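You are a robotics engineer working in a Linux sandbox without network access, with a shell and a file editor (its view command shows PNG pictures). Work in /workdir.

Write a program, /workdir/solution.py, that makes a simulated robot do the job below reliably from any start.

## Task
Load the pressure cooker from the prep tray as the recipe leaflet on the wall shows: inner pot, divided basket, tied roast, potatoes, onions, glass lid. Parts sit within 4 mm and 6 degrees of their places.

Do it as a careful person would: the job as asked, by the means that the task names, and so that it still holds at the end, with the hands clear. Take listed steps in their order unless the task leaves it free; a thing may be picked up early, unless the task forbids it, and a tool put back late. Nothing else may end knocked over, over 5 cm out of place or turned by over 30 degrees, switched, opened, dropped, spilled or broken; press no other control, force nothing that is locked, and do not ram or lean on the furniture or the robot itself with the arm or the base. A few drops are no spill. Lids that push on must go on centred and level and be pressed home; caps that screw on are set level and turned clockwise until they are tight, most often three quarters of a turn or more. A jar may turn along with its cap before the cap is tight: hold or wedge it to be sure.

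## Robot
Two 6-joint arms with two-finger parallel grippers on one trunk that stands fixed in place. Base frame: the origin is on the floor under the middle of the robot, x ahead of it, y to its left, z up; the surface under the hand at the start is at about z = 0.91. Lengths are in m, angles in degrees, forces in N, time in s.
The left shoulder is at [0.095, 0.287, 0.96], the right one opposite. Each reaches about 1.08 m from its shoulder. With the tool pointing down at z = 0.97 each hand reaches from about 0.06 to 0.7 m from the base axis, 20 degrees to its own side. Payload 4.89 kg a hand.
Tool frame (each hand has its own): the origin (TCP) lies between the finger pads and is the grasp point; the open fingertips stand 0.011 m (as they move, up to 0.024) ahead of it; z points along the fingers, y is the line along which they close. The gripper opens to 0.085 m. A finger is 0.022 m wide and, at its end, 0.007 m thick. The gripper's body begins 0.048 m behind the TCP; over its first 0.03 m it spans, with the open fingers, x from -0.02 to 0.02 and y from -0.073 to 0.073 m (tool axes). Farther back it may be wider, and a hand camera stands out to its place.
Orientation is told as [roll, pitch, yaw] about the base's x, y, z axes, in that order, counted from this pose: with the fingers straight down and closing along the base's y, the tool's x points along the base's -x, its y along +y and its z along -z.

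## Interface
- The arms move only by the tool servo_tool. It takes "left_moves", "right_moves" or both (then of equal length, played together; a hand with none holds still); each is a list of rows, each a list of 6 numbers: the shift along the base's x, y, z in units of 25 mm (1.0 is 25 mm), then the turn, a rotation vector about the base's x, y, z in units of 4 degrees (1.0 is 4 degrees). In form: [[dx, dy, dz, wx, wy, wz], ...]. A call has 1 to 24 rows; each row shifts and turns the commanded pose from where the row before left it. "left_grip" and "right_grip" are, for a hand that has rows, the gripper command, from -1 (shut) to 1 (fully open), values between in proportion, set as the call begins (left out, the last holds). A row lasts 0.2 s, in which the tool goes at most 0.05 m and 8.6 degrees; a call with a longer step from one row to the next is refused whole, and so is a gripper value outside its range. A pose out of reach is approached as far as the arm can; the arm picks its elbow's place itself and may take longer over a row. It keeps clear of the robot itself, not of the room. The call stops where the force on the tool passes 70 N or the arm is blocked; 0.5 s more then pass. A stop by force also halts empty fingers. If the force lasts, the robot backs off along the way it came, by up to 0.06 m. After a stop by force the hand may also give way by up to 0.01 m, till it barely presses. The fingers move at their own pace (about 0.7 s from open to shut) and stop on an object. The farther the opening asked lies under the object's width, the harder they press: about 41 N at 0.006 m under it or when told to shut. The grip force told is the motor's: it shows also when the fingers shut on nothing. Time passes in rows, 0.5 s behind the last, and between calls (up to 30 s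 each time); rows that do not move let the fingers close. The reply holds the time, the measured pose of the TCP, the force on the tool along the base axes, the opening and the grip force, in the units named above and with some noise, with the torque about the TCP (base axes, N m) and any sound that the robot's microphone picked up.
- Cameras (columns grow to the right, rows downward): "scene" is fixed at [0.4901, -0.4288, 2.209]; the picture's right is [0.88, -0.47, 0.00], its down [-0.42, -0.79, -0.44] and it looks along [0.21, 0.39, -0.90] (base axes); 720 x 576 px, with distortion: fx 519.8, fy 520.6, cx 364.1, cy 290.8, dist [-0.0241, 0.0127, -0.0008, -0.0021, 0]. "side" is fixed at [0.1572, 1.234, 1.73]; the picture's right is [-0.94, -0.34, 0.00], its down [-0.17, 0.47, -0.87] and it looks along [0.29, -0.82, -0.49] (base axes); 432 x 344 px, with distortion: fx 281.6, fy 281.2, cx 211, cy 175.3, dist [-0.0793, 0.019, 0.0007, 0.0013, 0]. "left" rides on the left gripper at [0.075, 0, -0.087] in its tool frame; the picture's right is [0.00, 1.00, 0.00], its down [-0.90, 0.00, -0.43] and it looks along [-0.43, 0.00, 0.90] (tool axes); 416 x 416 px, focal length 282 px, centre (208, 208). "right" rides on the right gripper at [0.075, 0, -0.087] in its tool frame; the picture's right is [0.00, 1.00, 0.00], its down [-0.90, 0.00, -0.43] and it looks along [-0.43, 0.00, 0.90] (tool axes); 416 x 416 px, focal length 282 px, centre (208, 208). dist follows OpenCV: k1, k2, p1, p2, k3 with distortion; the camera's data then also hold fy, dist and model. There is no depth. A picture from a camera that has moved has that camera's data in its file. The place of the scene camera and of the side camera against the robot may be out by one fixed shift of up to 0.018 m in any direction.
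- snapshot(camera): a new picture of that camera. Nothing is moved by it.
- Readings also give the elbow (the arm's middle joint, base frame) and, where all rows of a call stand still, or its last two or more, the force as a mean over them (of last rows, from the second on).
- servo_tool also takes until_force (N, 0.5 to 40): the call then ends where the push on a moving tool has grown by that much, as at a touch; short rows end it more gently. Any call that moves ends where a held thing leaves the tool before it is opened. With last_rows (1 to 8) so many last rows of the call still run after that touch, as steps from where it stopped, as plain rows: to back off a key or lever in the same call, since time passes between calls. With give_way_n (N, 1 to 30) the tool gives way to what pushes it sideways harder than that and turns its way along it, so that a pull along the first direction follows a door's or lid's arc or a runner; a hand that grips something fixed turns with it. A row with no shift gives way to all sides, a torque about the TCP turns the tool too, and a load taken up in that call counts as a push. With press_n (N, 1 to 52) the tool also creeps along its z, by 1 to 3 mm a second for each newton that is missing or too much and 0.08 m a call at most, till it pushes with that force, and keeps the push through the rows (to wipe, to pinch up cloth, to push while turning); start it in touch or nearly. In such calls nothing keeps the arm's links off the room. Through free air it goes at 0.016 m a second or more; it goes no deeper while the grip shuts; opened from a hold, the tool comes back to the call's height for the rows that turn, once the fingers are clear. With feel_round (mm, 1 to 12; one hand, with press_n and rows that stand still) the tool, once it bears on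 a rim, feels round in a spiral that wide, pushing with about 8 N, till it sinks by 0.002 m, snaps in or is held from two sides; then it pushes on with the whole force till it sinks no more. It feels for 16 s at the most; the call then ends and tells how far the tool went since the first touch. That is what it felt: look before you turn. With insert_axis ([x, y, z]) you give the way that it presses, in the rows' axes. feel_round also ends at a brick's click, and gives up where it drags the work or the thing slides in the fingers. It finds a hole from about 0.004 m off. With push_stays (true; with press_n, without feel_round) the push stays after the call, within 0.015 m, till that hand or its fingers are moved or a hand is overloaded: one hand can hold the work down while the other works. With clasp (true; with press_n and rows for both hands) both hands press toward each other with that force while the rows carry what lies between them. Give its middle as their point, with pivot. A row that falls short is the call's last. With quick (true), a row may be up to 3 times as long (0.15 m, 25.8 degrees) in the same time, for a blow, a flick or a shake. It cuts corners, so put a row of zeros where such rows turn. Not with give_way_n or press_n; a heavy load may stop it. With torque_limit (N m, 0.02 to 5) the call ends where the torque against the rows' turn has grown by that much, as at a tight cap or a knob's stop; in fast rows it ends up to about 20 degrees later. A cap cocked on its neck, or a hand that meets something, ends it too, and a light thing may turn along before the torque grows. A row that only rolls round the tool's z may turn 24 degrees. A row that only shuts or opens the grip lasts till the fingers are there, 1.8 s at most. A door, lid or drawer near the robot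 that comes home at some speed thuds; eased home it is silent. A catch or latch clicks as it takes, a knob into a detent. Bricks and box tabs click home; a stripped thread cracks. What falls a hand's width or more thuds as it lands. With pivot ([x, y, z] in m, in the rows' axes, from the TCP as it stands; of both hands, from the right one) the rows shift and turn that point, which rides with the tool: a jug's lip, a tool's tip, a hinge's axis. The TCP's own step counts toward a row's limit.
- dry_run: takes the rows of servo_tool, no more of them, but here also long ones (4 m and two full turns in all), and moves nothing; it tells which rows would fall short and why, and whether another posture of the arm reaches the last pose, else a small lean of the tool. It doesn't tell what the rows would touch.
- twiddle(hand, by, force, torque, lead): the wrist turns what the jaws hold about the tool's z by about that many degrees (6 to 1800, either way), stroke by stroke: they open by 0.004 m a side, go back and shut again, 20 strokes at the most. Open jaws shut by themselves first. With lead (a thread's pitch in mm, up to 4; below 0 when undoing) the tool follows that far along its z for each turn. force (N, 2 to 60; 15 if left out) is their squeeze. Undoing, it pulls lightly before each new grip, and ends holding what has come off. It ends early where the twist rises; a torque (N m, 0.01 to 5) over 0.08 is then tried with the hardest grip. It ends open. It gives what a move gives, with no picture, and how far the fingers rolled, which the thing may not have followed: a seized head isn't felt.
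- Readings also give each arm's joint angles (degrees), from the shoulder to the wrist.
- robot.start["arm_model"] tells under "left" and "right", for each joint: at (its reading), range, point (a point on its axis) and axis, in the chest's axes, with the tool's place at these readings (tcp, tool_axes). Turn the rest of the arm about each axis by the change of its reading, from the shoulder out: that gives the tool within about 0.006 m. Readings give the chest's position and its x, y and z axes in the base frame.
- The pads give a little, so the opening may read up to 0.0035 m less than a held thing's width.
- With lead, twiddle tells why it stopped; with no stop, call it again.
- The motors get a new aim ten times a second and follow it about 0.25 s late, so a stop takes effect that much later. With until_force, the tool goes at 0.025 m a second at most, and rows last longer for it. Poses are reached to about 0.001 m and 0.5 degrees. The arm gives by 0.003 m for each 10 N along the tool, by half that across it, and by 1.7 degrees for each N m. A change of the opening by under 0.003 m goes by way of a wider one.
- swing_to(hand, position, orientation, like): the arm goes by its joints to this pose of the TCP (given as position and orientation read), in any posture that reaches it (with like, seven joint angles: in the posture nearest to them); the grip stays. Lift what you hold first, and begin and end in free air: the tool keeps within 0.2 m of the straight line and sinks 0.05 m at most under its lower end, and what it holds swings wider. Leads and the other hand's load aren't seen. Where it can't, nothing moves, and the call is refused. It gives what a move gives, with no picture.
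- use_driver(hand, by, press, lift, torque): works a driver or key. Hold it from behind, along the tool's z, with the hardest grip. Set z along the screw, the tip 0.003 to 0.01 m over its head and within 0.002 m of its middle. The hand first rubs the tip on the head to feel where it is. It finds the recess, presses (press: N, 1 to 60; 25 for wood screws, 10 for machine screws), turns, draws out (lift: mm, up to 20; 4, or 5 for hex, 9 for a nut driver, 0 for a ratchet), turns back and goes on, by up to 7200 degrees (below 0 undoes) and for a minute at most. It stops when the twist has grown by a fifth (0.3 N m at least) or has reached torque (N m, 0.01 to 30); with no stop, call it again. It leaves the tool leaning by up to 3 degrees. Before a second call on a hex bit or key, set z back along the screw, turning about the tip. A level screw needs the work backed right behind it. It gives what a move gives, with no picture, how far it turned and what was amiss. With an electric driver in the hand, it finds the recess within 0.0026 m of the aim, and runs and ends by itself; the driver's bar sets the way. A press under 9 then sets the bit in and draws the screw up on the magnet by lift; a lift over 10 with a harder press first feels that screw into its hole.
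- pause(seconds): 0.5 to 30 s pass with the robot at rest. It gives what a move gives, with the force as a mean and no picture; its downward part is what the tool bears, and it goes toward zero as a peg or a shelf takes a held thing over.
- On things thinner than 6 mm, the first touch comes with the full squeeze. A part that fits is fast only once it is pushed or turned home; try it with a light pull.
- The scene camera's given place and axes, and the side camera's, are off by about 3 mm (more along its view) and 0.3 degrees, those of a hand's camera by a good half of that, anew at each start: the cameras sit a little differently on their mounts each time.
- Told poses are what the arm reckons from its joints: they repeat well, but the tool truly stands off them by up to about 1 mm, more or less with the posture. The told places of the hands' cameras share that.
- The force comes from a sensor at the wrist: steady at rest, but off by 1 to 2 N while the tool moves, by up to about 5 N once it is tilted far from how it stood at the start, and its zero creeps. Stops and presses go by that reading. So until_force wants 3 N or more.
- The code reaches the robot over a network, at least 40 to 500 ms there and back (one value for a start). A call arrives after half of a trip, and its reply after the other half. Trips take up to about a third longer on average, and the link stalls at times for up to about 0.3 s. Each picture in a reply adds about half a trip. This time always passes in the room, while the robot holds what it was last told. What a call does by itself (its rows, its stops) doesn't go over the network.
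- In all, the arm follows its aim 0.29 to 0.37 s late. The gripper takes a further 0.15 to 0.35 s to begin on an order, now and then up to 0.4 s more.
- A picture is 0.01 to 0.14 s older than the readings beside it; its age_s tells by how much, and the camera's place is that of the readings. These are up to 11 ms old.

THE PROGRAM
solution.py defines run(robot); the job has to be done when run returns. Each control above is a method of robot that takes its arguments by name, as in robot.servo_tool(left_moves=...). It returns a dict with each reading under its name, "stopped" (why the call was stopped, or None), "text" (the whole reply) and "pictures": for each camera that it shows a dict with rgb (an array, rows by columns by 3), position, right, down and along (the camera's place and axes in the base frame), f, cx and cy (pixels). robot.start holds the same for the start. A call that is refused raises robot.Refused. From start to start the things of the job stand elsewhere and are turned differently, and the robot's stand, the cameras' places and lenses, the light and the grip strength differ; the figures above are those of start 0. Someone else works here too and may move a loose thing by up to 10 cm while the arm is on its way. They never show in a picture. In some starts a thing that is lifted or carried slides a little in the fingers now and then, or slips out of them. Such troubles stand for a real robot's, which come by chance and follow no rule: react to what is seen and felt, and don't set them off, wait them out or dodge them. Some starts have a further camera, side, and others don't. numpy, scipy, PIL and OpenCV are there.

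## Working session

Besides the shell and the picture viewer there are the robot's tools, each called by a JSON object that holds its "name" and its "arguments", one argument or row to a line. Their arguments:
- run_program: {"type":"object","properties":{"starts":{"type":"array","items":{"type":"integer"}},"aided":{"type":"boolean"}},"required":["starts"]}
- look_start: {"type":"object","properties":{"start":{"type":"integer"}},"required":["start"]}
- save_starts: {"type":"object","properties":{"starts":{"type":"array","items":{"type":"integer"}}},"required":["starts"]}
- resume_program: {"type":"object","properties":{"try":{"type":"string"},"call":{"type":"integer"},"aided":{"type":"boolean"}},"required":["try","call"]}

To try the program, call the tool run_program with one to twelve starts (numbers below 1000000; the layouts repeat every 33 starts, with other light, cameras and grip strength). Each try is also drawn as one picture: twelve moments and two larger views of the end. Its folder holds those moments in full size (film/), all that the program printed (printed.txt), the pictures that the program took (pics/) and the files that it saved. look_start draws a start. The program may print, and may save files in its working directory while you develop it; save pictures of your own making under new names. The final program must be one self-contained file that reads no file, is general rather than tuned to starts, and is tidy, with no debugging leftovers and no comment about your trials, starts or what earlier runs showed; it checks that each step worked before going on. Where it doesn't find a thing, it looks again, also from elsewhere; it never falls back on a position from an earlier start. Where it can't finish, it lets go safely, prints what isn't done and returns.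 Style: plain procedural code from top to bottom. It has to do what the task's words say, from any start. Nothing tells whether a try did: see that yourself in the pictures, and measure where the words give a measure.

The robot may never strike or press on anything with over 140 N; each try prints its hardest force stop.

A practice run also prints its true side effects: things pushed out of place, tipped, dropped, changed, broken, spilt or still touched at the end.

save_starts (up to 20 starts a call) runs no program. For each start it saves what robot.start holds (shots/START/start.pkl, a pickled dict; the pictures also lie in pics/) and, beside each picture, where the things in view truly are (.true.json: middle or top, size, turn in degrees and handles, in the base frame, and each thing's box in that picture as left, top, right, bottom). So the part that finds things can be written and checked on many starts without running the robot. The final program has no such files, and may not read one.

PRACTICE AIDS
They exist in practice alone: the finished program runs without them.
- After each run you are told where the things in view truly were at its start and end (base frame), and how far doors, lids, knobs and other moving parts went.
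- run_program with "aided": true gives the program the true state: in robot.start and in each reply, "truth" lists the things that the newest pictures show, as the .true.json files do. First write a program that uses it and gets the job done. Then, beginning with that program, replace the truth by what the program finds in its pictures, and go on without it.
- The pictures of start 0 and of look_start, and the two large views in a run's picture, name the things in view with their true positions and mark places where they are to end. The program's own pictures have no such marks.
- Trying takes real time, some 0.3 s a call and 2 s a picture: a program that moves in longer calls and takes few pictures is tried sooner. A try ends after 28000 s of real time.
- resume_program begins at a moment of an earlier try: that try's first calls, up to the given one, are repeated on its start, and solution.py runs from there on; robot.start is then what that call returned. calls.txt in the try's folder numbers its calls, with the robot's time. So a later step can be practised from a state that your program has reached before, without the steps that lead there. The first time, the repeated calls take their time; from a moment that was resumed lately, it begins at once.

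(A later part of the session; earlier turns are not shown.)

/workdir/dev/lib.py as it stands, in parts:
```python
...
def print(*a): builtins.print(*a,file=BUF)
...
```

```bash
cd /workdir; f(){ sed 's/TRUE //; s/  */ /g' | cut -c1-200; }; echo 8; head -32 runs/011_start8/notes.txt | f; echo 24; head -14 runs/011_start24/notes.txt | f; echo 1; grep -A9 "basket at" -B3 runs/011_start1/notes.txt | f
```

```text
8
 pressure cooker [0.815, 0.11, 1.031] yaw -92.0 tilt 0 [0.91, 1.153]
 inner pot [0.528, 0.451, 0.992] yaw -83.0 tilt 0 [0.91, 1.075]
 inner pot [0.528, 0.451, 0.992] yaw -83.0 tilt 0 [0.91, 1.075]
#22 pot at t 42.2 p [0.4172, 0.4508, 1.0669] o [-20.2, 0.1, 90.1] err [ 0.2 -0.2 -0.1] F [0.1, -0.3, 0.5] T [0.04, 0.06, 0.01] w 0.0406 0.0 []
#23 shut t 43.9 p [0.4172, 0.4505, 1.0671] o [-20.2, -0.2, 89.5] err [ 0.2 -0.5 0.1] F [1.6, -2.4, 0.6] T [0.23, 0.08, -0.3] w 0.0125 22.8 []
 inner pot [0.528, 0.453, 0.993] yaw -82.0 tilt 0 [0.91, 1.075]
 OFF pot shut [ 0.0032 -0.0784 -0.1078] w 0.0125 22.8
 inner pot [0.515, 0.453, 1.006] yaw -81.0 tilt 10 [0.904, 1.109]
 OFF pot held [ 0.0019 -0.0598 -0.1275] w 0.0125 22.3
 inner pot [0.442, 0.115, 1.181] yaw -84.0 tilt 46 [1.025, 1.338]
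 OFF pot held [ 0.0052 0.0294 -0.1526] w 0.0074 22.9
#31 over t 63.3 p [0.7585, 0.1045, 1.394] o [-31.4, -0.1, 90.3] err [-1.7 -0.3 1.6] F [-1.7, -0.4, -1.0] T [0.14, 0.25, 0.02] w 0.0059 22.2 []
 inner pot [0.688, 0.109, 1.262] yaw -90.0 tilt 90 [1.123, 1.4]
 OFF pot over [ 0.0046 0.1289 -0.076 ] w 0.0059 22.2
 STOP stopped in row 3 (left hand): the force on the tool changed by as much as was asked; the c
#33 in t 64.7 p [0.7594, 0.1049, 1.394] o [-31.6, -0.1, 90.4] err [-129.2 -0.5 154.3] F [-0.8, -0.9, -1.3] T [0.1, 0.27, 0.06] w 0.0059 22.9 []
 STOP stopped in row 3 (left hand): the force on the tool changed by as much as was asked; the c
#34 in t 66.0 p [0.7579, 0.105, 1.395] o [-31.6, -0.1, 90.4] err [-138. -0.4 195.4] F [-1.8, -0.9, -2.2] T [0.09, 0.13, 0.07] w 0.0059 22.2 []
 inner pot [0.688, 0.109, 1.262] yaw -90.0 tilt 90 [1.123, 1.4]
#36 open t 69.3 p [0.7572, 0.1052, 1.3994] o [-32.1, 0.0, 90.0] err [-0.7 0.2 1.4] F [0.8, -0.5, 3.0] T [0.02, 0.07, 0.03] w 0.0417 0.0 []
 inner pot [0.5, 0.073, 1.093] yaw -85.0 tilt 43 [0.929, 1.256]
 RES pot [-0.315 -0.037]
#42 pushed t 84.2 p [0.8996, 0.1209, 1.1745] o [22.1, -2.5, -84.0] err [-0.2 -0.1 0.3] F [0.0, -0.4, 0.5] T [0.08, 0.04, 0.02] w 0.0 18.7 []
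 inner pot [0.5, 0.073, 1.093] yaw -85.0 tilt 43 [0.929, 1.256]
 RES pot nudged [-0.315 -0.037]
#49 pushed t 99.6 p [0.8994, 0.1207, 1.174] o [22.1, -2.3, -83.6] err [-0.4 -0.3 -0.2] F [0.4, -0.3, 0.1] T [0.06, 0.09, 0.03] w 0.0 17.7 []
 inner pot [0.5, 0.073, 1.093] yaw -85.0 tilt 43 [0.929, 1.256]
 RES pot nudged [-0.315 -0.037]
 roasting basket [0.514, 0.095, 0.979] yaw -89.0 tilt 0 [0.914, 1.045]
 roasting basket [0.485, 0.071, 0.999] yaw -109.0 tilt 20 [0.9, 1.097]
MOVED
 roasting basket [0.485, 0.071, 0.999] yaw -109.0 tilt 20 [0.9, 1.097]
24
 pressure cooker [0.765, 0.06, 1.031] yaw -92.0 tilt 0 [0.91, 1.153]
 inner pot [0.428, 0.459, 0.992] yaw -175.0 tilt 0 [0.91, 1.075]
 inner pot [0.428, 0.459, 0.992] yaw -175.0 tilt 0 [0.91, 1.075]
#22 pot at t 48.8 p [0.3053, 0.4593, 1.1425] o [-17.3, 0.0, 81.9] err [-11.7 0.3 75.5] F [-0.1, -0.9, 0.7] T [0.17, 0.01, 0.03] w 0.0404 0.1 ["left hand out of reach, approached as far as the arm can:
#23 shut t 50.8 p [0.3053, 0.4592, 1.1425] o [-17.3, 0.0, 82.4] err [-11.7 0.2 75.5] F [-0.1, -0.9, 0.5] T [0.16, 0.0, 0.03] w 0.0 31.3 []
 inner pot [0.428, 0.459, 0.992] yaw -175.0 tilt 0 [0.91, 1.075]
 OFF pot shut [ 0.016 -0.0714 -0.1799] w 0.0 31.3
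LOST [('inner pot', [0.428, 0.459, 0.992], 0), ('roasting basket', [0.46, 0.143, 0.977], 2), ('basket divider', [0.465, -0.095, 0.955], 0), ('basket divider', [0.465, -0.14, 0.955], 0), ('tied roast',
Traceback (most recent call last):
 File "solution.py", line 217, in run
 survey(); cooker(); pot(); basket()
 ~~~^^
 File "solution.py", line 108, in pot
 held(L,go(L,pose(L)[0]+[0,0,0.04],step=0.01)); inhand(L,'inner pot','pot held')
1
 RES pot nudged [-0.001 0. ]
 roasting basket [0.416, 0.45, 0.977] yaw 93.0 tilt 2 [0.908, 1.046]
 roasting basket [0.416, 0.45, 0.977] yaw 93.0 tilt 2 [0.908, 1.046]
#57 basket at t 145.6 p [0.3263, 0.4463, 1.0514] o [0.0, -0.3, -87.1] err [0.2 1. 0.4] F [0.2, -0.3, 0.8] T [0.03, 0.02, 0.0] w 0.0355 0.1 []
#58 shut t 147.7 p [0.3263, 0.4462, 1.0515] o [0.0, -0.3, -87.1] err [0.2 0.9 0.5] F [0.1, -0.2, 0.4] T [0.04, -0.05, 0.0] w 0.008 36.4 []
 roasting basket [0.416, 0.45, 0.977] yaw 93.0 tilt 2 [0.908, 1.046]
 OFF basket shut [ 0.0004 0.0898 -0.0745] w 0.008 36.4
 STOP stopped in row 7 (left hand): the held thing left the tool; the commanded pose is now the 
LOST [('inner pot', [0.714, 0.36, 1.078], 0), ('roasting basket', [0.407, 0.452, 0.977], 2), ('basket divider', [0.408, 0.224, 0.955], 0), ('basket divider', [0.409, 0.179, 0.955], 0), ('tied roast', 
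Traceback (most recent call last):
 File "solution.py", line 217, in run
 survey(); cooker(); pot(); basket()
 ~~~~~~^^
```

```bash
cd /workdir; for d in runs/011_*; do echo == $d; grep -E "OFF" $d/notes.txt | python3 -c "
import sys,re,numpy as np
ref=None
for l in sys.stdin:
    m=re.match(r'\s*OFF (\w+) (\w+) \[(.*)\] w (\S+) (\S+)',l); v=np.array(m[3].split(),float)
    if m[2]=='shut': ref=v; continue
    if np.linalg.norm(v-ref)>0.003: print(m[1],m[2],np.round((v-ref)*1000,1),m[4],end='; ')
print()
"; done
```

```text
== runs/011_start1
pot over [ 0.   7.9 -8.3] 0.0123; 
== runs/011_start10

== runs/011_start13
divider held [ 1.   1.1 -3.5] 0.008; divider over [ 0.1  0.7 -4.5] 0.008; 
== runs/011_start17
pot held [ 0.8  9.2 -9.2] 0.0124; pot over [ 0.6  9.1 -9.6] 0.0124; basket held [ 0.4  1.6 -3.3] 0.0081; basket over [ 1.   1.3 -4. ] 0.0081; 
== runs/011_start21
pot held [ 0.1  6.4 -6.2] 0.0125; pot over [ 0.3  6.  -6. ] 0.0125; 
== runs/011_start24

== runs/011_start27

== runs/011_start3

== runs/011_start31
basket held [ 1.   1.8 -2.6] 0.0081; 
== runs/011_start4

== runs/011_start6
basket held [-0.5 -1.  -8.7] 0.008; basket over [-0.1 -1.5 -8.9] 0.008; divider held [-0.1  0.8 -4.5] 0.008; divider over [-0.2  0.9 -4.6] 0.008; veg over [3.6 1.3 0.9] 0.0436; 
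== runs/011_start8
pot held [ -1.3  18.6 -19.7] 0.0125; pot held [  2.  107.8 -44.8] 0.0074; pot over [  1.4 207.3  31.8] 0.0059; 
```

```bash
cd /workdir; f(){ sed 's/TRUE //; s/  */ /g; s/ t [0-9.]* p/ p/' | cut -c1-170; }; for d in runs/011_*; do echo $d $(grep -m1 " shut t" $d/notes.txt | sed 's/.* w //'); done | tr '\n' ' '; echo; grep -m1 "pot at" runs/011_start24/notes.txt | cut -c160-500;  for s in 31 21; do echo == $s; grep -A12 "OFF roast low" runs/011_start$s/notes.txt | grep -v STOP| head -4 | f;  grep -A8 "OFF basket over" runs/011_start$s/notes.txt | grep -v STOP| head -6 | f; grep -A6 "OFF lid over" runs/011_start$s/notes.txt | grep -v STOP| f;  grep -A6 "OFF pot over" runs/011_start$s/notes.txt | grep -v STOP| f; done; grep -E "lid (at|shut)|OFF lid" -A1 runs/011_start31/notes.txt | f | head -12
```

```text
runs/011_start1 0.0123 36.6 [] runs/011_start10 0.0128 43.4 [] runs/011_start13 0.0124 31.0 [] runs/011_start17 0.0124 41.7 [] runs/011_start21 0.0125 39.7 [] runs/011_start24 0.0 31.3 [] runs/011_start27 0.0123 42.3 [] runs/011_start3 0.0124 28.5 [] runs/011_start31 0.0123 31.4 [] runs/011_start4 0.0125 43.2 [] runs/011_start6 0.014 29.8 [] runs/011_start8 0.0125 22.8 [] 
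 of reach, approached as far as the arm can: row 2 (row 2: the arm would meet the robot's body; short by 0.005 m and 1.0 degrees)"]
== 31
 OFF roast low [ 0.033 0.0005 -0.0262] w 0.0555 17.8
#144 in p [0.7352, 0.3115, 1.0864] o [-0.1, -0.2, -2.1] err [-0.3 0.1 20.4] F [-0.4, -1.0, -3.1] T [-0.13, -0.02, -0.02] w 0.0555 18.6 []
 tied roast [0.769, 0.311, 1.06] yaw -2.0 tilt 21 [1.01, 1.111]
#147 open p [0.7348, 0.3109, 1.0903] o [0.1, 0.1, -2.0] err [-0.4 -0.6 0.9] F [-0.8, 0.0, -0.5] T [-0.02, -0.11, 0.01] w 0.0645 0.1 []
 OFF basket over [ 0.0009 -0.089 -0.0779] w 0.0081 30.8
#67 in p [0.6766, 0.3106, 1.2183] o [0.0, -0.1, 88.1] err [-0.1 -0.6 0.3] F [-0.3, -0.3, -2.8] T [0.04, 0.22, 0.02] w 0.0081 30.6 []
#68 in p [0.6829, 0.3113, 1.1975] o [3.2, 0.3, 88.1] err [-0.4 0.1 0.1] F [-1.0, 0.5, -3.0] T [-0.1, 0.09, 0.01] w 0.0081 31.0 []
#69 in p [0.6831, 0.3116, 1.1495] o [2.7, 0.2, 88.1] err [-0.2 0.4 2.1] F [0.0, -0.5, -1.9] T [0.0, 0.05, -0.01] w 0.0081 30.9 []
 roasting basket [0.768, 0.31, 1.068] yaw -92.0 tilt 4 [0.997, 1.14]
#72 open p [0.6824, 0.3117, 1.1538] o [2.9, 0.1, 88.1] err [-0.7 0.1 2.3] F [-1.4, 0.4, 3.0] T [-0.04, -0.03, 0.0] w 0.0147 0.4 []
 OFF lid over [-0.0046 0.0007 -0.0284] w 0.0447 30.4
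#278 in p [0.7582, 0.3074, 1.2118] o [-0.4, -25.3, 23.2] err [-0. 0.1 19.6] F [-0.1, 0.1, -3.9] T [-0.18, -0.03, -0.02] w 0.0447 30.5 []
 glass lid [0.766, 0.311, 1.185] yaw -92.0 tilt 2 [1.154, 1.216]
 glass lid [0.765, 0.311, 1.184] yaw -92.0 tilt 3 [1.153, 1.216]
 RES lid [0. 0.001 0.032] -92.0 3
 OFF pot over [ 0.0025 -0.0766 -0.1096] w 0.0123 30.6
#32 in p [0.6552, 0.3079, 1.1863] o [-19.7, 0.2, 90.3] err [ 0.7 0.4 -0.5] F [-0.6, -0.2, -6.7] T [0.01, 0.77, 0.03] w 0.0123 30.8 []
#33 in p [0.6555, 0.3079, 1.1762] o [-19.6, 0.1, 90.3] err [ 2. 0.3 24.4] F [-0.4, -0.4, -4.7] T [0.01, 0.74, 0.01] w 0.0123 30.5 []
 inner pot [0.765, 0.31, 1.247] yaw -81.0 tilt 1 [1.163, 1.332]
#35 open p [0.6551, 0.3076, 1.1828] o [-20.5, 0.0, 89.8] err [-0.4 -0.3 3.6] F [0.0, -0.7, 2.5] T [0.09, 0.09, 0.04] w 0.0399 0.0 []
 inner pot [0.76, 0.31, 1.078] yaw -81.0 tilt 0 [0.996, 1.161]
== 21
 OFF roast low [ 0.0335 -0.0002 -0.0278] w 0.056 18.5
#142 in p [0.7795, 0.1122, 1.1156] o [0.1, 0.2, -0.7] err [-0. 0.3 47.7] F [1.0, 0.3, -1.5] T [0.01, 0.2, 0.02] w 0.0557 18.4 []
 tied roast [0.81, 0.111, 1.082] yaw 0.0 tilt 35 [1.02, 1.144]
#145 open p [0.7793, 0.1123, 1.1184] o [-0.1, -0.1, -1.2] err [-0.2 0.1 -0.2] F [1.2, 0.2, 0.0] T [-0.02, 0.17, -0.01] w 0.0643 0.1 []
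 OFF basket over [ 0. -0.0886 -0.0755] w 0.008 39.4
#68 in p [0.7259, 0.1129, 1.2169] o [0.1, 0.0, 88.2] err [0.1 0. 1. ] F [0.4, -0.3, -2.8] T [0.08, 0.3, 0.03] w 0.008 40.1 []
#69 in p [0.7324, 0.1127, 1.1947] o [2.9, 0.1, 88.2] err [ 0.1 -0.2 -0.7] F [1.0, 0.3, -2.8] T [-0.01, 0.38, 0.0] w 0.008 39.7 []
#70 in p [0.7321, 0.113, 1.1766] o [3.2, 0.1, 87.9] err [-0.2 0.1 31.2] F [-0.5, -0.2, -2.5] T [0.0, 0.35, -0.03] w 0.008 39.9 []
 roasting basket [0.817, 0.109, 1.096] yaw -92.0 tilt 5 [1.02, 1.172]
#73 open p [0.7331, 0.1129, 1.1796] o [3.0, 0.2, 88.0] err [ 1. -0.1 1. ] F [0.7, 0.5, -0.1] T [-0.07, 0.09, 0.01] w 0.0144 0.1 []
 OFF lid over [-0.0052 -0.0006 -0.0273] w 0.0448 39.6
#315 in p [0.8081, 0.1087, 1.2113] o [-0.5, -25.3, 23.0] err [-0.3 0.8 19.8] F [-0.3, -1.3, -3.1] T [0.23, 0.03, 0.05] w 0.0448 39.0 []
 glass lid [0.815, 0.111, 1.185] yaw -92.0 tilt 3 [1.153, 1.216]
 glass lid [0.815, 0.111, 1.185] yaw -92.0 tilt 3 [1.153, 1.216]
 RES lid [0. 0.001 0.033] -92.0 3
 OFF pot over [ 0.0009 -0.0738 -0.1134] w 0.0125 40.2
#33 in p [0.707, 0.1094, 1.1924] o [-20.0, 0.0, 90.2] err [1.1 0.3 1.1] F [-0.2, 0.0, -7.8] T [0.05, 0.78, -0.01] w 0.0125 39.7 []
#34 in p [0.706, 0.1094, 1.1758] o [-19.9, -0.1, 90.1] err [ 1.1 0.3 19.5] F [0.3, -0.9, -4.5] T [0.09, 0.83, 0.03] w 0.0125 39.6 []
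 inner pot [0.815, 0.111, 1.248] yaw -81.0 tilt 3 [1.159, 1.336]
#36 open p [0.7058, 0.1098, 1.182] o [-20.4, 0.0, 89.6] err [-0.2 0.4 3.2] F [-0.3, 0.8, 2.3] T [0.2, -0.01, 0.0] w 0.04 0.1 []
 inner pot [0.81, 0.109, 1.078] yaw -81.0 tilt 0 [0.996, 1.161]
#269 lid at p [0.7487, 0.6024, 0.9602] o [0.2, -25.2, 24.9] err [ 0.2 -0.6 -0.2] F [-0.4, -0.5, -1.3] T [0.11, -0.09, 0.04] w 0.0651 0.0 []
#270 shut p [0.7484, 0.6027, 0.962] o [0.0, -25.3, 24.9] err [-0.1 -0.3 1.6] F [-1.6, -2.2, 3.5] T [0.51, 0.13, 0.23] w 0.0447 30.3 []
--
 OFF lid shut [-0.0049 0.0002 -0.0276] w 0.0447 30.3
 glass lid [0.74, 0.606, 0.973] yaw -90.0 tilt 0 [0.948, 0.997]
 OFF lid held [-0.0051 0.0003 -0.0272] w 0.0447 30.1
 glass lid [0.741, 0.606, 1.217] yaw -90.0 tilt 2 [1.188, 1.247]
 OFF lid held [-0.0051 -0.0001 -0.0282] w 0.0447 30.7
 glass lid [0.765, 0.311, 1.214] yaw -92.0 tilt 1 [1.186, 1.243]
 OFF lid over [-0.0046 0.0007 -0.0284] w 0.0447 30.4
 STOP stopped in row 14 (left hand): the force on the tool changed by as much as was asked; the 
```

```bash
cd /workdir; ls; ls dev runs; wc -l dev/*.py; cat dev/lib.py
```

```text
dev
pics
runs
shots
solution.py
start0
view
dev:
base.py
cam.py
clear.py
e1.py
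e2.py
griprect.py
job1.py
job2.py
kin.py
leaf.py
leaf2.py
lib.py
lm.py
meas.py
mont.py
ov.py
tmp_map.py

runs:
003_start4
004_start0
005_start0
006_start0
007_start0
008_start10
009_start0
010_start1
010_start2
010_start3
010_start5
010_start6
010_start7
011_start1
011_start10
011_start13
011_start17
011_start21
011_start24
011_start27
011_start3
011_start31
011_start4
011_start6
011_start8
   52 dev/base.py
   27 dev/cam.py
   47 dev/clear.py
   17 dev/e1.py
   21 dev/e2.py
   14 dev/griprect.py
  127 dev/job1.py
  158 dev/job2.py
   25 dev/kin.py
   24 dev/leaf.py
   23 dev/leaf2.py
   66 dev/lib.py
   23 dev/lm.py
   43 dev/meas.py
   15 dev/mont.py
    8 dev/ov.py
    1 dev/tmp_map.py
  691 total
import numpy as np, cv2, pickle, json
from scipy.spatial.transform import Rotation as Rot
np.set_printoptions(precision=4, suppress=True, linewidth=200)
S={}
SHOULDER={'left':np.array([0.06,0.42,0.96]),'right':np.array([0.06,-0.42,0.96])}
CAM=np.array([-0.075,0,0.087]); SIGHT=np.array([0.4305,0,-0.9026]); UP=np.array([0,0,1.]); ZERO=np.zeros(3)
def rpy(r,p,y): return Rot.from_euler('xyz',[r,p,y],degrees=True)
def at(xy,z): return np.array([xy[0],xy[1],z],float)
def heading(a): return np.array([np.cos(np.radians(a)),np.sin(np.radians(a)),0])
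import io,builtins
BUF=io.StringIO()
def print(*a): builtins.print(*a,file=BUF)
def pose(h): return np.array(S['now'][h+'_position'],float), rpy(*S['now'][h+'_orientation'])
def init(robot):
    S.update(robot=robot,now=robot.start,log=[],calls=0); S['aim']={h:pose(h)[1] for h in SHOULDER}; S['truth']={}
def stretch(h,p,R):
    z=R.apply([0,0,-1.]); w=p-0.242*z-SHOULDER[h]; d=np.hypot(w[0],w[1])
    a=np.degrees(np.arctan2(w[1],w[0])+np.sign(SHOULDER[h][1])*np.arcsin(min(1,0.134/d)))
    e=heading(a); n=np.cross(UP,e); ax=np.cross(z,n); ax/=np.linalg.norm(ax)
    return np.linalg.norm(w+np.sign(SHOULDER[h][1])*0.134*n-0.1*ax)
def leaned(h,point,R,off):
    lo,hi=0.,50.
    f=lambda t:(point-(rpy(0,-t,0)*R).apply(off),rpy(0,-t,0)*R)
    if stretch(h,*f(0))<=0.808: return f(0)
    for _ in range(12):
        m=(lo+hi)/2
        if stretch(h,*f(m))>0.808: lo=m
        else: hi=m
    return f(hi)
def servo(h,rows,**kw):
    S['now']=S['robot'].servo_tool(**{h+'_moves':[list(map(float,r)) for r in rows]},**kw); S['calls']+=1
    return S['now']['stopped']
def go(h,point=None,R=None,off=ZERO,step=0.04,rest=1,**kw):
    p0,R0=pose(h); A=R0; R=S['aim'][h] if R is None else R; off=np.array(off,float)
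    a=p0+R0.apply(off); b=a if point is None else np.array(point,float); rv=(R*A.inv()).as_rotvec()
    n=max(1,int(np.linalg.norm(b-a)/step))
    while True:
        s=np.arange(1,n+1)/n; s=s-0.6*np.sin(2*np.pi*s)/(2*np.pi)*(1 if 'until_force' not in kw else 0)
        P=[(p0,R0)]+[leaned(h,a+(b-a)*t,Rot.from_rotvec(rv*t)*A,off) for t in s]
        rows=np.array([np.r_[(q[0]-p[0])/0.025,(q[1]*p[1].inv()).as_rotvec(degrees=True)/4] for p,q in zip(P,P[1:])])
        k=max(np.linalg.norm(rows[:,:3],axis=1).max()*0.025/step,np.linalg.norm(rows[:,3:],axis=1).max()*4/8)
        if k<=1.02 or n>150: break
        n=int(np.ceil(n*min(k,2)))
    rows=list(rows)+[np.zeros(6)]*rest; S['aim'][h]=R; S['want']=P[-1]
    for i in range(0,len(rows),24):
        st=servo(h,rows[i:i+24],**kw)
        if st: print('   STOP',st[:90]); return st
def grip(h,w,n=1): servo(h,[np.zeros(6)]*n,**{h+'_grip':float(np.clip(w/0.0425-1,-1,1))})
def brief(h,tag=''):
    r=S['now']; p,R=pose(h); w=S.get('want',(p,R))
    print('#%d'%S['calls'],tag,'t',r['time_s'],'p',r[h+'_position'],'o',r[h+'_orientation'],'err',np.round((p-w[0])*1000,1),'F',r[h+'_force'],'T',r[h+'_torque'],'w',r[h+'_gripper_width'],r[h+'_grip_force'],[l for l in r['text'].split('\n') if 'ound' in l and 'round' not in l or 'short' in l])
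def snap(h,tag):
    r=S['robot'].snapshot(camera=h); S['calls']+=1; c=r['pictures'][h]
    t=r.get('truth',[]); t=t if isinstance(t,list) else t['things']
    S['truth']=t
    S['log'].append(dict(tag=tag,call=S['calls'],cam=h,pic={k:v for k,v in c.items()},truth=t,now={k:v for k,v in r.items() if k not in('pictures','truth')}))
    return c
def true(name,near=None,say=True):
    t=[x for x in S['truth'] if x['name']==name]
    if near is not None: t.sort(key=lambda x:np.linalg.norm(np.array(x['centre'][:2])-near[:2]))
    for x in t:
        if say: print('      TRUE',name,x['centre'],'yaw',x.get('yaw'),'tilt',x.get('tilt'),x.get('foot_top_z'))
    return t
def view(h,T,d,el=70,az=0,**kw): return go(h,T,rpy(0,el-64.5,az),CAM+d*SIGHT,**kw)
def save():
    pickle.dump(S['log'],open('log.pkl','wb')); open('notes.txt','w').write(BUF.getvalue())
```

```bash
cd /workdir; cat dev/job2.py; cat dev/lm.py
```

```text
L='left'; PARK={'left':[0.42,0.5,1.36],'right':[0.3,-0.62,1.3]}
def wrap(a,p=360): return (a+p/2)%p-p/2
def rise(h,z,**kw):
    p=pose(h)[0]
    if p[2]<z: return go(h,at(p,z),**kw)
def survey():
    seen=[]
    for h,ys in (('right',(-0.15,-0.45)),('left',(0.72,0.44,0.16))):
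        for y in ys:
            go(h,[0.43,y,1.40],rpy(0,0,0)); snap(h,'survey'); seen+=S['truth']
        if h=='right': go(h,PARK[h])
    S['seen']=seen
def seen(name):
    out=[]
    for x in S['seen']:
        if x['name']==name and all(np.linalg.norm(np.array(x['centre'])-o)>0.02 for o in out): out.append(np.array(x['centre']))
    return out
def cooker():
    c=at(seen('glass lid')[0]+[0.011,-0.296,0],1.152); S['c']=c; S['psi']=-2.
    view(L,c+[-0.158,0,-0.15],0.33,el=50); snap(L,'panel'); rise(L,1.3)
    view(L,c,0.28); snap(L,'cooker'); S['c']=at(true('pressure cooker')[0]['centre'],1.152)
def spot(a,l,z): return at(S['c']+a*heading(S['psi'])+l*heading(S['psi']+90),z)
def rim_view(tag):
    view(L,S['c'],0.28,left_grip=1); snap(L,tag)
def peek(tag,l=0):
    rise(L,1.19); go(L,spot(-0.01,l,1.20),rpy(0,0,S['psi']),left_grip=1); go(L,spot(-0.01,l,1.17)); snap(L,tag)
def G(w): return float(np.clip(w/0.0425-1,-1,1))
def inhand(h,name,tag,dz=0):
    snap(h,tag); p,R=pose(h); t=true(name,p)[0]; off=R.inv().apply(np.array(t['centre'])-p); print('   OFF',tag,off,'w',S['now'][h+'_gripper_width'],S['now'][h+'_grip_force'])
    return R.inv().apply(np.array(t['centre'])+[0,0,dz]-p)
def held(h,st=None):
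    if S['now'][h+'_gripper_width']<0.004 or st and 'left the tool' in st: snap(h,'lost'); snap('scene','lost'); print('LOST',[(x['name'],x['centre'],x.get('tilt')) for x in S['truth'] if 'key' not in x['name']]); raise RuntimeError('lost')
def pot():
    p=at(seen('inner pot')[0],1.075); view(L,p,0.30,el=80); snap(L,'pot'); p=at(true('inner pot')[0]['centre'],1.075)
    R=rpy(-20,0,90)
    for k in range(3):
        T=p+[-0.121,0,-0.001]+R.apply([0,-0.007,-0.010])
        go(L,T+R.apply([0,0,0.07]),R,left_grip=G(0.04)); snap(L,'pot pre'); q=at(true('inner pot')[0]['centre'],1.075)
        if np.linalg.norm(q-p)<0.003: break
        p=q; print('MOVED')
    go(L,T,until_force=8,step=0.005); brief(L,'pot at'); grip(L,0,2); brief(L,'shut'); inhand(L,'inner pot','pot shut')
    held(L,go(L,pose(L)[0]+[0,0,0.04],step=0.01)); inhand(L,'inner pot','pot held')
    held(L,rise(L,1.335,step=0.025)); p=pose(L)[0]; held(L,go(L,[min(p[0],S['c'][0]-0.113),S['c'][1],1.335],step=0.025))
    off=inhand(L,'inner pot','pot held')
    held(L,go(L,at(S['c'],1.152+0.012+0.083),off=off,step=0.02)); brief(L,'over'); off=inhand(L,'inner pot','pot over')
    go(L,spot(-0.001,0,1.11),off=off,step=0.005,until_force=8); brief(L,'in');go(L,spot(-0.002,0,1.075),off=off,step=0.003,until_force=5); brief(L,'in'); true('inner pot')
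    go(L,pose(L)[0]+[0,0,0.003]); grip(L,0.04,2); brief(L,'open')
    go(L,pose(L)[0]+R.apply([0,0,0.06])); rim_view('pot placed'); t=true('inner pot')[0]; print('   RES pot',np.array(t['centre'][:2])-S['c'][:2])
    for k in range(2):
        e=S['c']-at(t['centre'],1.152); d=np.linalg.norm(e)
        if d<0.0015: break
        u=e/d; a=np.degrees(np.arctan2(u[1],u[0])); R=rpy(0,0,wrap(a-90,180)); 
        go(L,at(S['c']+u*0.085,1.19),R,off=[0,0,-0.024],left_grip=-1); go(L,at(S['c']+u*0.085,1.152),off=[0,0,-0.024],step=0.01)
        go(L,at(S['c']+u*(0.108-0.0135),1.152),off=[0,0,-0.024],step=0.002); brief(L,'pushed')
        go(L,at(S['c']+u*0.085,1.152),off=[0,0,-0.024],step=0.01);go(L,at(S['c']+u*0.085,1.19),off=[0,0,-0.024])
        rim_view('pot placed'); t=true('inner pot')[0]; print('   RES pot nudged',np.array(t['centre'][:2])-S['c'][:2])
def basket():
    p=at(seen('roasting basket')[0],0.98); rise(L,1.3); view(L,p,0.27,el=80); snap(L,'basket')
    for k in range(3):
        t=true('roasting basket')[0]; p=at(t['centre'],t['foot_top_z'][0]+0.13+0.003*bool(t['tilt'])); a=wrap(t['yaw']+90,180)
        s=1 if a<0 else -1
        R=rpy(0,0,a+90*s); T=p-0.090*heading(a)+[0,0,0.024-0.014]
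        go(L,T+[0,0,0.06],R,left_grip=G(0.035)); snap(L,'basket pre'); u=true('roasting basket')[0]
        if np.linalg.norm(np.array(u['centre'])-t['centre'])<0.003: break
        print('MOVED')
    go(L,T,until_force=8,step=0.005); brief(L,'basket at'); grip(L,0,2); brief(L,'shut'); inhand(L,'roasting basket','basket shut')
    held(L,go(L,pose(L)[0]+[0,0,0.04],step=0.01)); inhand(L,'roasting basket','basket held')
    held(L,rise(L,1.33,step=0.025)); R=rpy(0,0,S['psi']+90*s); held(L,go(L,spot(-0.33,0,1.33),R,step=0.025))
    off=inhand(L,'roasting basket','basket held',-0.065)
    held(L,go(L,at(S['c'],1.19),off=off,step=0.025)); brief(L,'over'); inhand(L,'roasting basket','basket over')
    go(L,at(S['c'],1.075),off=off,step=0.005,until_force=6); brief(L,'in')
    go(L,spot(-0.001,0,1.05),rpy(0,3,0)*R,off=off,step=0.005,until_force=6); brief(L,'in')
    go(L,spot(-0.001,0,1.0),off=off,step=0.003,until_force=3); brief(L,'in'); snap(L,'basket in'); true('roasting basket')
    go(L,pose(L)[0]+[0,0,0.002]); grip(L,0.015,2); brief(L,'open')
    go(L,pose(L)[0]+[0,0,0.04],step=0.01); peek('basket placed'); t=S['b']=true('roasting basket')[0]; print('   RES basket',np.array(t['centre'][:2])-S['c'][:2],wrap(t['yaw']+92,180)); true('inner pot')
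def rel(t):
    b=S['b']; ba=wrap(b['yaw']+90,180); d=np.array(t['centre'])-b['centre']; return np.array([d@heading(ba),d@heading(ba+90),t['centre'][2]])
def divider(p,side):
    rise(L,1.23); go(L,[p[0],p[1],1.23]); view(L,at(p,0.98),0.2,el=75); snap(L,'divider')
    pitch=next((t for t in range(9) if stretch(L,spot(0,side*0.035,1.155),rpy(0,-t,0))<0.806),9)
    for k in range(3):
        t=true('basket divider',p)[0]; p=at(t['centre'],t['foot_top_z'][1]); a=wrap(t['yaw']+90,180)
        R=rpy(0,-pitch,a); T=p+R.apply([0,0,0.024-0.017])
        go(L,T+[0,0,0.05],R,left_grip=G(0.03)); snap(L,'divider pre'); u=true('basket divider',p)[0]
        if np.linalg.norm(np.array(u['centre'])-t['centre'])<0.003: break
        print('MOVED')
    go(L,T,until_force=8,step=0.005); brief(L,'div at'); grip(L,0,2); inhand(L,'basket divider','divider shut')
    held(L,go(L,pose(L)[0]+[0,0,0.03],step=0.01)); held(L,rise(L,1.29,step=0.03)); off=inhand(L,'basket divider','divider held',-0.041)
    b=S['b']; ba=wrap(b['yaw']+90,180); q=np.array(b['centre'])+side*0.035*heading(ba+90)
    held(L,go(L,at(q,1.20),rpy(0,-pitch,ba),off=off,step=0.03)); brief(L,'over')
    go(L,at(q,1.08),off=off,step=0.015); inhand(L,'basket divider','divider over')
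    go(L,at(q,1.0),off=off,step=0.004,until_force=6); brief(L,'in')
    go(L,pose(L)[0]+[0,0,0.002]); grip(L,0.02,2); go(L,pose(L)[0]+[0,0,0.04],step=0.015); peek('divider placed'); S['b']=true('roasting basket')[0]; t=true('basket divider',q)[0]; print('   RES divider',rel(t),t['tilt'])
def roast():
    p=seen('tied roast')[0]; rise(L,1.23); go(L,[p[0],p[1],1.23]); view(L,p,0.22,el=75); snap(L,'roast')
    for k in range(3):
        t=true('tied roast')[0]; p=np.array(t['centre']); a=wrap(t['yaw'],180)
        R=rpy(0,-22,a); T=p-0.035*heading(a)+R.apply([0,0,0.019-0.005])
        go(L,T+R.apply([0,0,0.07]),R); snap(L,'roast pre'); u=true('tied roast')[0]
        if np.linalg.norm(np.array(u['centre'])-t['centre'])<0.003: break
        print('MOVED')
    S['relay']=p
    go(L,T,until_force=8,step=0.005); brief(L,'roast at')
    for w in (0.052,0.0512,0.0504):
        grip(L,w,2); brief(L,'shut')
        if S['now']['left_grip_force']>17: break
    inhand(L,'tied roast','roast shut')
    held(L,go(L,pose(L)[0]+[0,0,0.03],step=0.01)); held(L,rise(L,1.23,step=0.025)); off=inhand(L,'tied roast','roast held')
    b=S['b']; ba=wrap(b['yaw']+90,180); q=np.array(b['centre'])+0.003*heading(ba)
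    held(L,go(L,at(q,1.215),rpy(0,-22,ba),off=off,step=0.025)); brief(L,'over'); inhand(L,'tied roast','roast over')
    go(L,at(q,1.19),off=off,step=0.015); go(L,at(q,1.135),rpy(0,0,ba),off=off,step=0.015); inhand(L,'tied roast','roast low')
    go(L,at(q,1.04),off=off,step=0.003,until_force=5); brief(L,'in'); snap(L,'roast in'); true('tied roast')
    go(L,pose(L)[0]+[0,0,0.003]); grip(L,0.064,2); brief(L,'open'); go(L,pose(L)[0]+[0,0,0.05],step=0.015); peek('roast placed'); S['b']=true('roasting basket')[0]; t=true('tied roast')[0]; print('   RES roast',rel(t),t['yaw'],t['tilt'])
def pickveg(h,name,p):
    rise(h,1.2); go(h,[p[0],p[1],1.2],rpy(0,0,0)); view(h,p,0.22,el=70); snap(h,'veg')
    for k in range(3):
        t=true(name,p)[0]; p=np.array(t['centre']); nb=[np.array(x['centre'])-p for x in S['truth'] if x['name'] in('red potato','white onion') and x is not t]
        yaw=max(range(-75,76,15),key=lambda a:min([0.06]+[np.linalg.norm(n-s*0.038*heading(a+90)) for n in nb for s in(1,-1)])-1e-5*abs(a))
        R=rpy(0,0,yaw); T=p+R.apply([0,0,0.021-0.005])
        go(h,T+R.apply([0,0,0.06]),R,**{h+'_grip':G(0.062)}); snap(h,'veg pre'); u=true(name,p,False)[0]
        if np.linalg.norm(np.array(u['centre'])-t['centre'])<0.003: break
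        print('MOVED')
    go(h,T,until_force=8,step=0.005); brief(h,'veg at'); grip(h,0,2); inhand(h,name,'veg shut')
def veg(name,p,al,side):
    if np.linalg.norm((p-SHOULDER[L])[:2])>0.80:
        rise(L,1.22); go(L,PARK[L],rpy(0,0,0)); h='right'; pickveg(h,name,p); held(h,rise(h,1.03)); off=inhand(h,name,'veg held'); p=at(S['relay'],0.937)
        held(h,go(h,at(p,1.01),rpy(0,0,0),off=off)); go(h,at(p,0.96),off=off); go(h,at(p,0.93),off=off,step=0.003,until_force=3); grip(h,0.062,2); rise(h,1.15); go(h,PARK[h],right_grip=1)
    pickveg(L,name,p)
    held(L,rise(L,1.22,step=0.03)); off=inhand(L,name,'veg held')
    b=S['b']; ba=wrap(b['yaw']+90,180); q=np.array(b['centre'])+al*heading(ba)+side*0.063*heading(ba+90); k=np.sign(al)
    held(L,go(L,at(q,1.2),rpy(-4*k*side,-7,ba+side*(90-20*k)),off=off,step=0.03)); brief(L,'over'); inhand(L,name,'veg over')
    go(L,at(q,1.13),off=off,step=0.015)
    go(L,at(q,1.036+0.019),off=off,step=0.004,until_force=3); brief(L,'in'); snap(L,'veg in'); true(name,q)
    grip(L,0.052,2); go(L,pose(L)[0]+[0,0,0.06],step=0.015); peek('veg placed',side*0.035); S['b']=true('roasting basket')[0]; print('   RES veg',[rel(t) for t in true(name,q,False) if t['centre'][2]>1])
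def lid():
    p=at(seen('glass lid')[0],0.93); rise(L,1.25); go(L,[p[0]-0.25,p[1]-0.05,1.25]); view(L,p,0.33,el=55,az=25); snap(L,'lid')
    for k in range(3):
        t=true('glass lid')[0]; p=at(t['centre'],0.945); R=rpy(0,-25,25); T=p+R.apply([0,0,0.017])
        go(L,T+R.apply([0,0,0.07]),R,left_grip=G(0.065)); snap(L,'lid pre'); u=true('glass lid')[0]
        if np.linalg.norm(np.array(u['centre'])-t['centre'])<0.003: break
        print('MOVED')
    go(L,T,until_force=8,step=0.005); brief(L,'lid at'); grip(L,0,2); brief(L,'shut'); inhand(L,'glass lid','lid shut')
    held(L,go(L,pose(L)[0]+[-0.015,0,0.04],step=0.01)); inhand(L,'glass lid','lid held')
    held(L,rise(L,1.245,step=0.025)); off=inhand(L,'glass lid','lid held',-0.0245)
    held(L,go(L,at(S['c'],1.19),rpy(0,-25,23),off=off,step=0.025)); inhand(L,'glass lid','lid over')
    go(L,at(S['c'],1.14),off=off,step=0.003,until_force=8); brief(L,'in'); snap(L,'lid in'); true('glass lid')
    grip(L,0.065,2); go(L,pose(L)[0]+R.apply([0,0,0.06]),step=0.015); rim_view('lid placed'); t=true('glass lid')[0]; print('   RES lid',np.array(t['centre'])-S['c'],t['yaw'],t['tilt'])
def run(robot):
    init(robot)
    try:
        survey(); cooker(); pot(); basket()
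        d=sorted(seen('basket divider'),key=lambda p:-p[1]); divider(d[0],1); divider(d[1],-1); roast()
        for name,side in (('red potato',-1),('white onion',1)):
            for p,al in zip(sorted(seen(name),key=lambda p:-p[1]),(0.025,-0.025)): veg(name,p,al,side)
        lid(); go(L,PARK[L],rpy(0,0,0))
    except Exception as e:
        import traceback; print(traceback.format_exc()); builtins.print(repr(e))
    finally: save()
import sys,pickle,cv2,numpy as np,glob
def logs(run): 
    out=[]
    for f in sorted(glob.glob(f'/workdir/runs/{run}*/log.pkl')):
        for e in pickle.load(open(f,'rb')):
            e['run']=f.split('/')[-2]; c=e['pic']
            for k in ('position','right','down','along'): c[k]=np.array(c[k],float)
            out.append(e)
    return out
def mont(ims,cols,sc=1,out='/workdir/view/a.png',labels=None,flip=True):
    r=[]
    for i,im in enumerate(ims):
        im=np.ascontiguousarray(im[::-1,::-1,::-1] if flip else im[:,:,::-1]); im=cv2.resize(im,None,fx=sc,fy=sc,interpolation=cv2.INTER_CUBIC if sc>1 else cv2.INTER_AREA)
        if labels: cv2.putText(im,labels[i],(3,im.shape[0]-5),0,0.45,(0,255,255),1)
        r.append(im)
    H=max(i.shape[0] for i in r); W=max(i.shape[1] for i in r)
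    r=[np.pad(i,((0,H-i.shape[0]),(0,W-i.shape[1]),(0,0))) for i in r]
    while len(r)%cols: r.append(r[0]*0)
    cv2.imwrite(out,np.vstack([np.hstack(r[i:i+cols]) for i in range(0,len(r),cols)]))
if __name__=='__main__':
    E=logs(sys.argv[1]); sc=float(sys.argv[2]); cols=int(sys.argv[3]); keys=sys.argv[4:]
    E=[e for e in E if e['tag'] in keys or str(e['call']) in keys]
    mont([e['pic']['rgb'] for e in E],cols,sc,labels=[f"{e['run'][9:]} {e['call']} {e['tag']}" for e in E])
```

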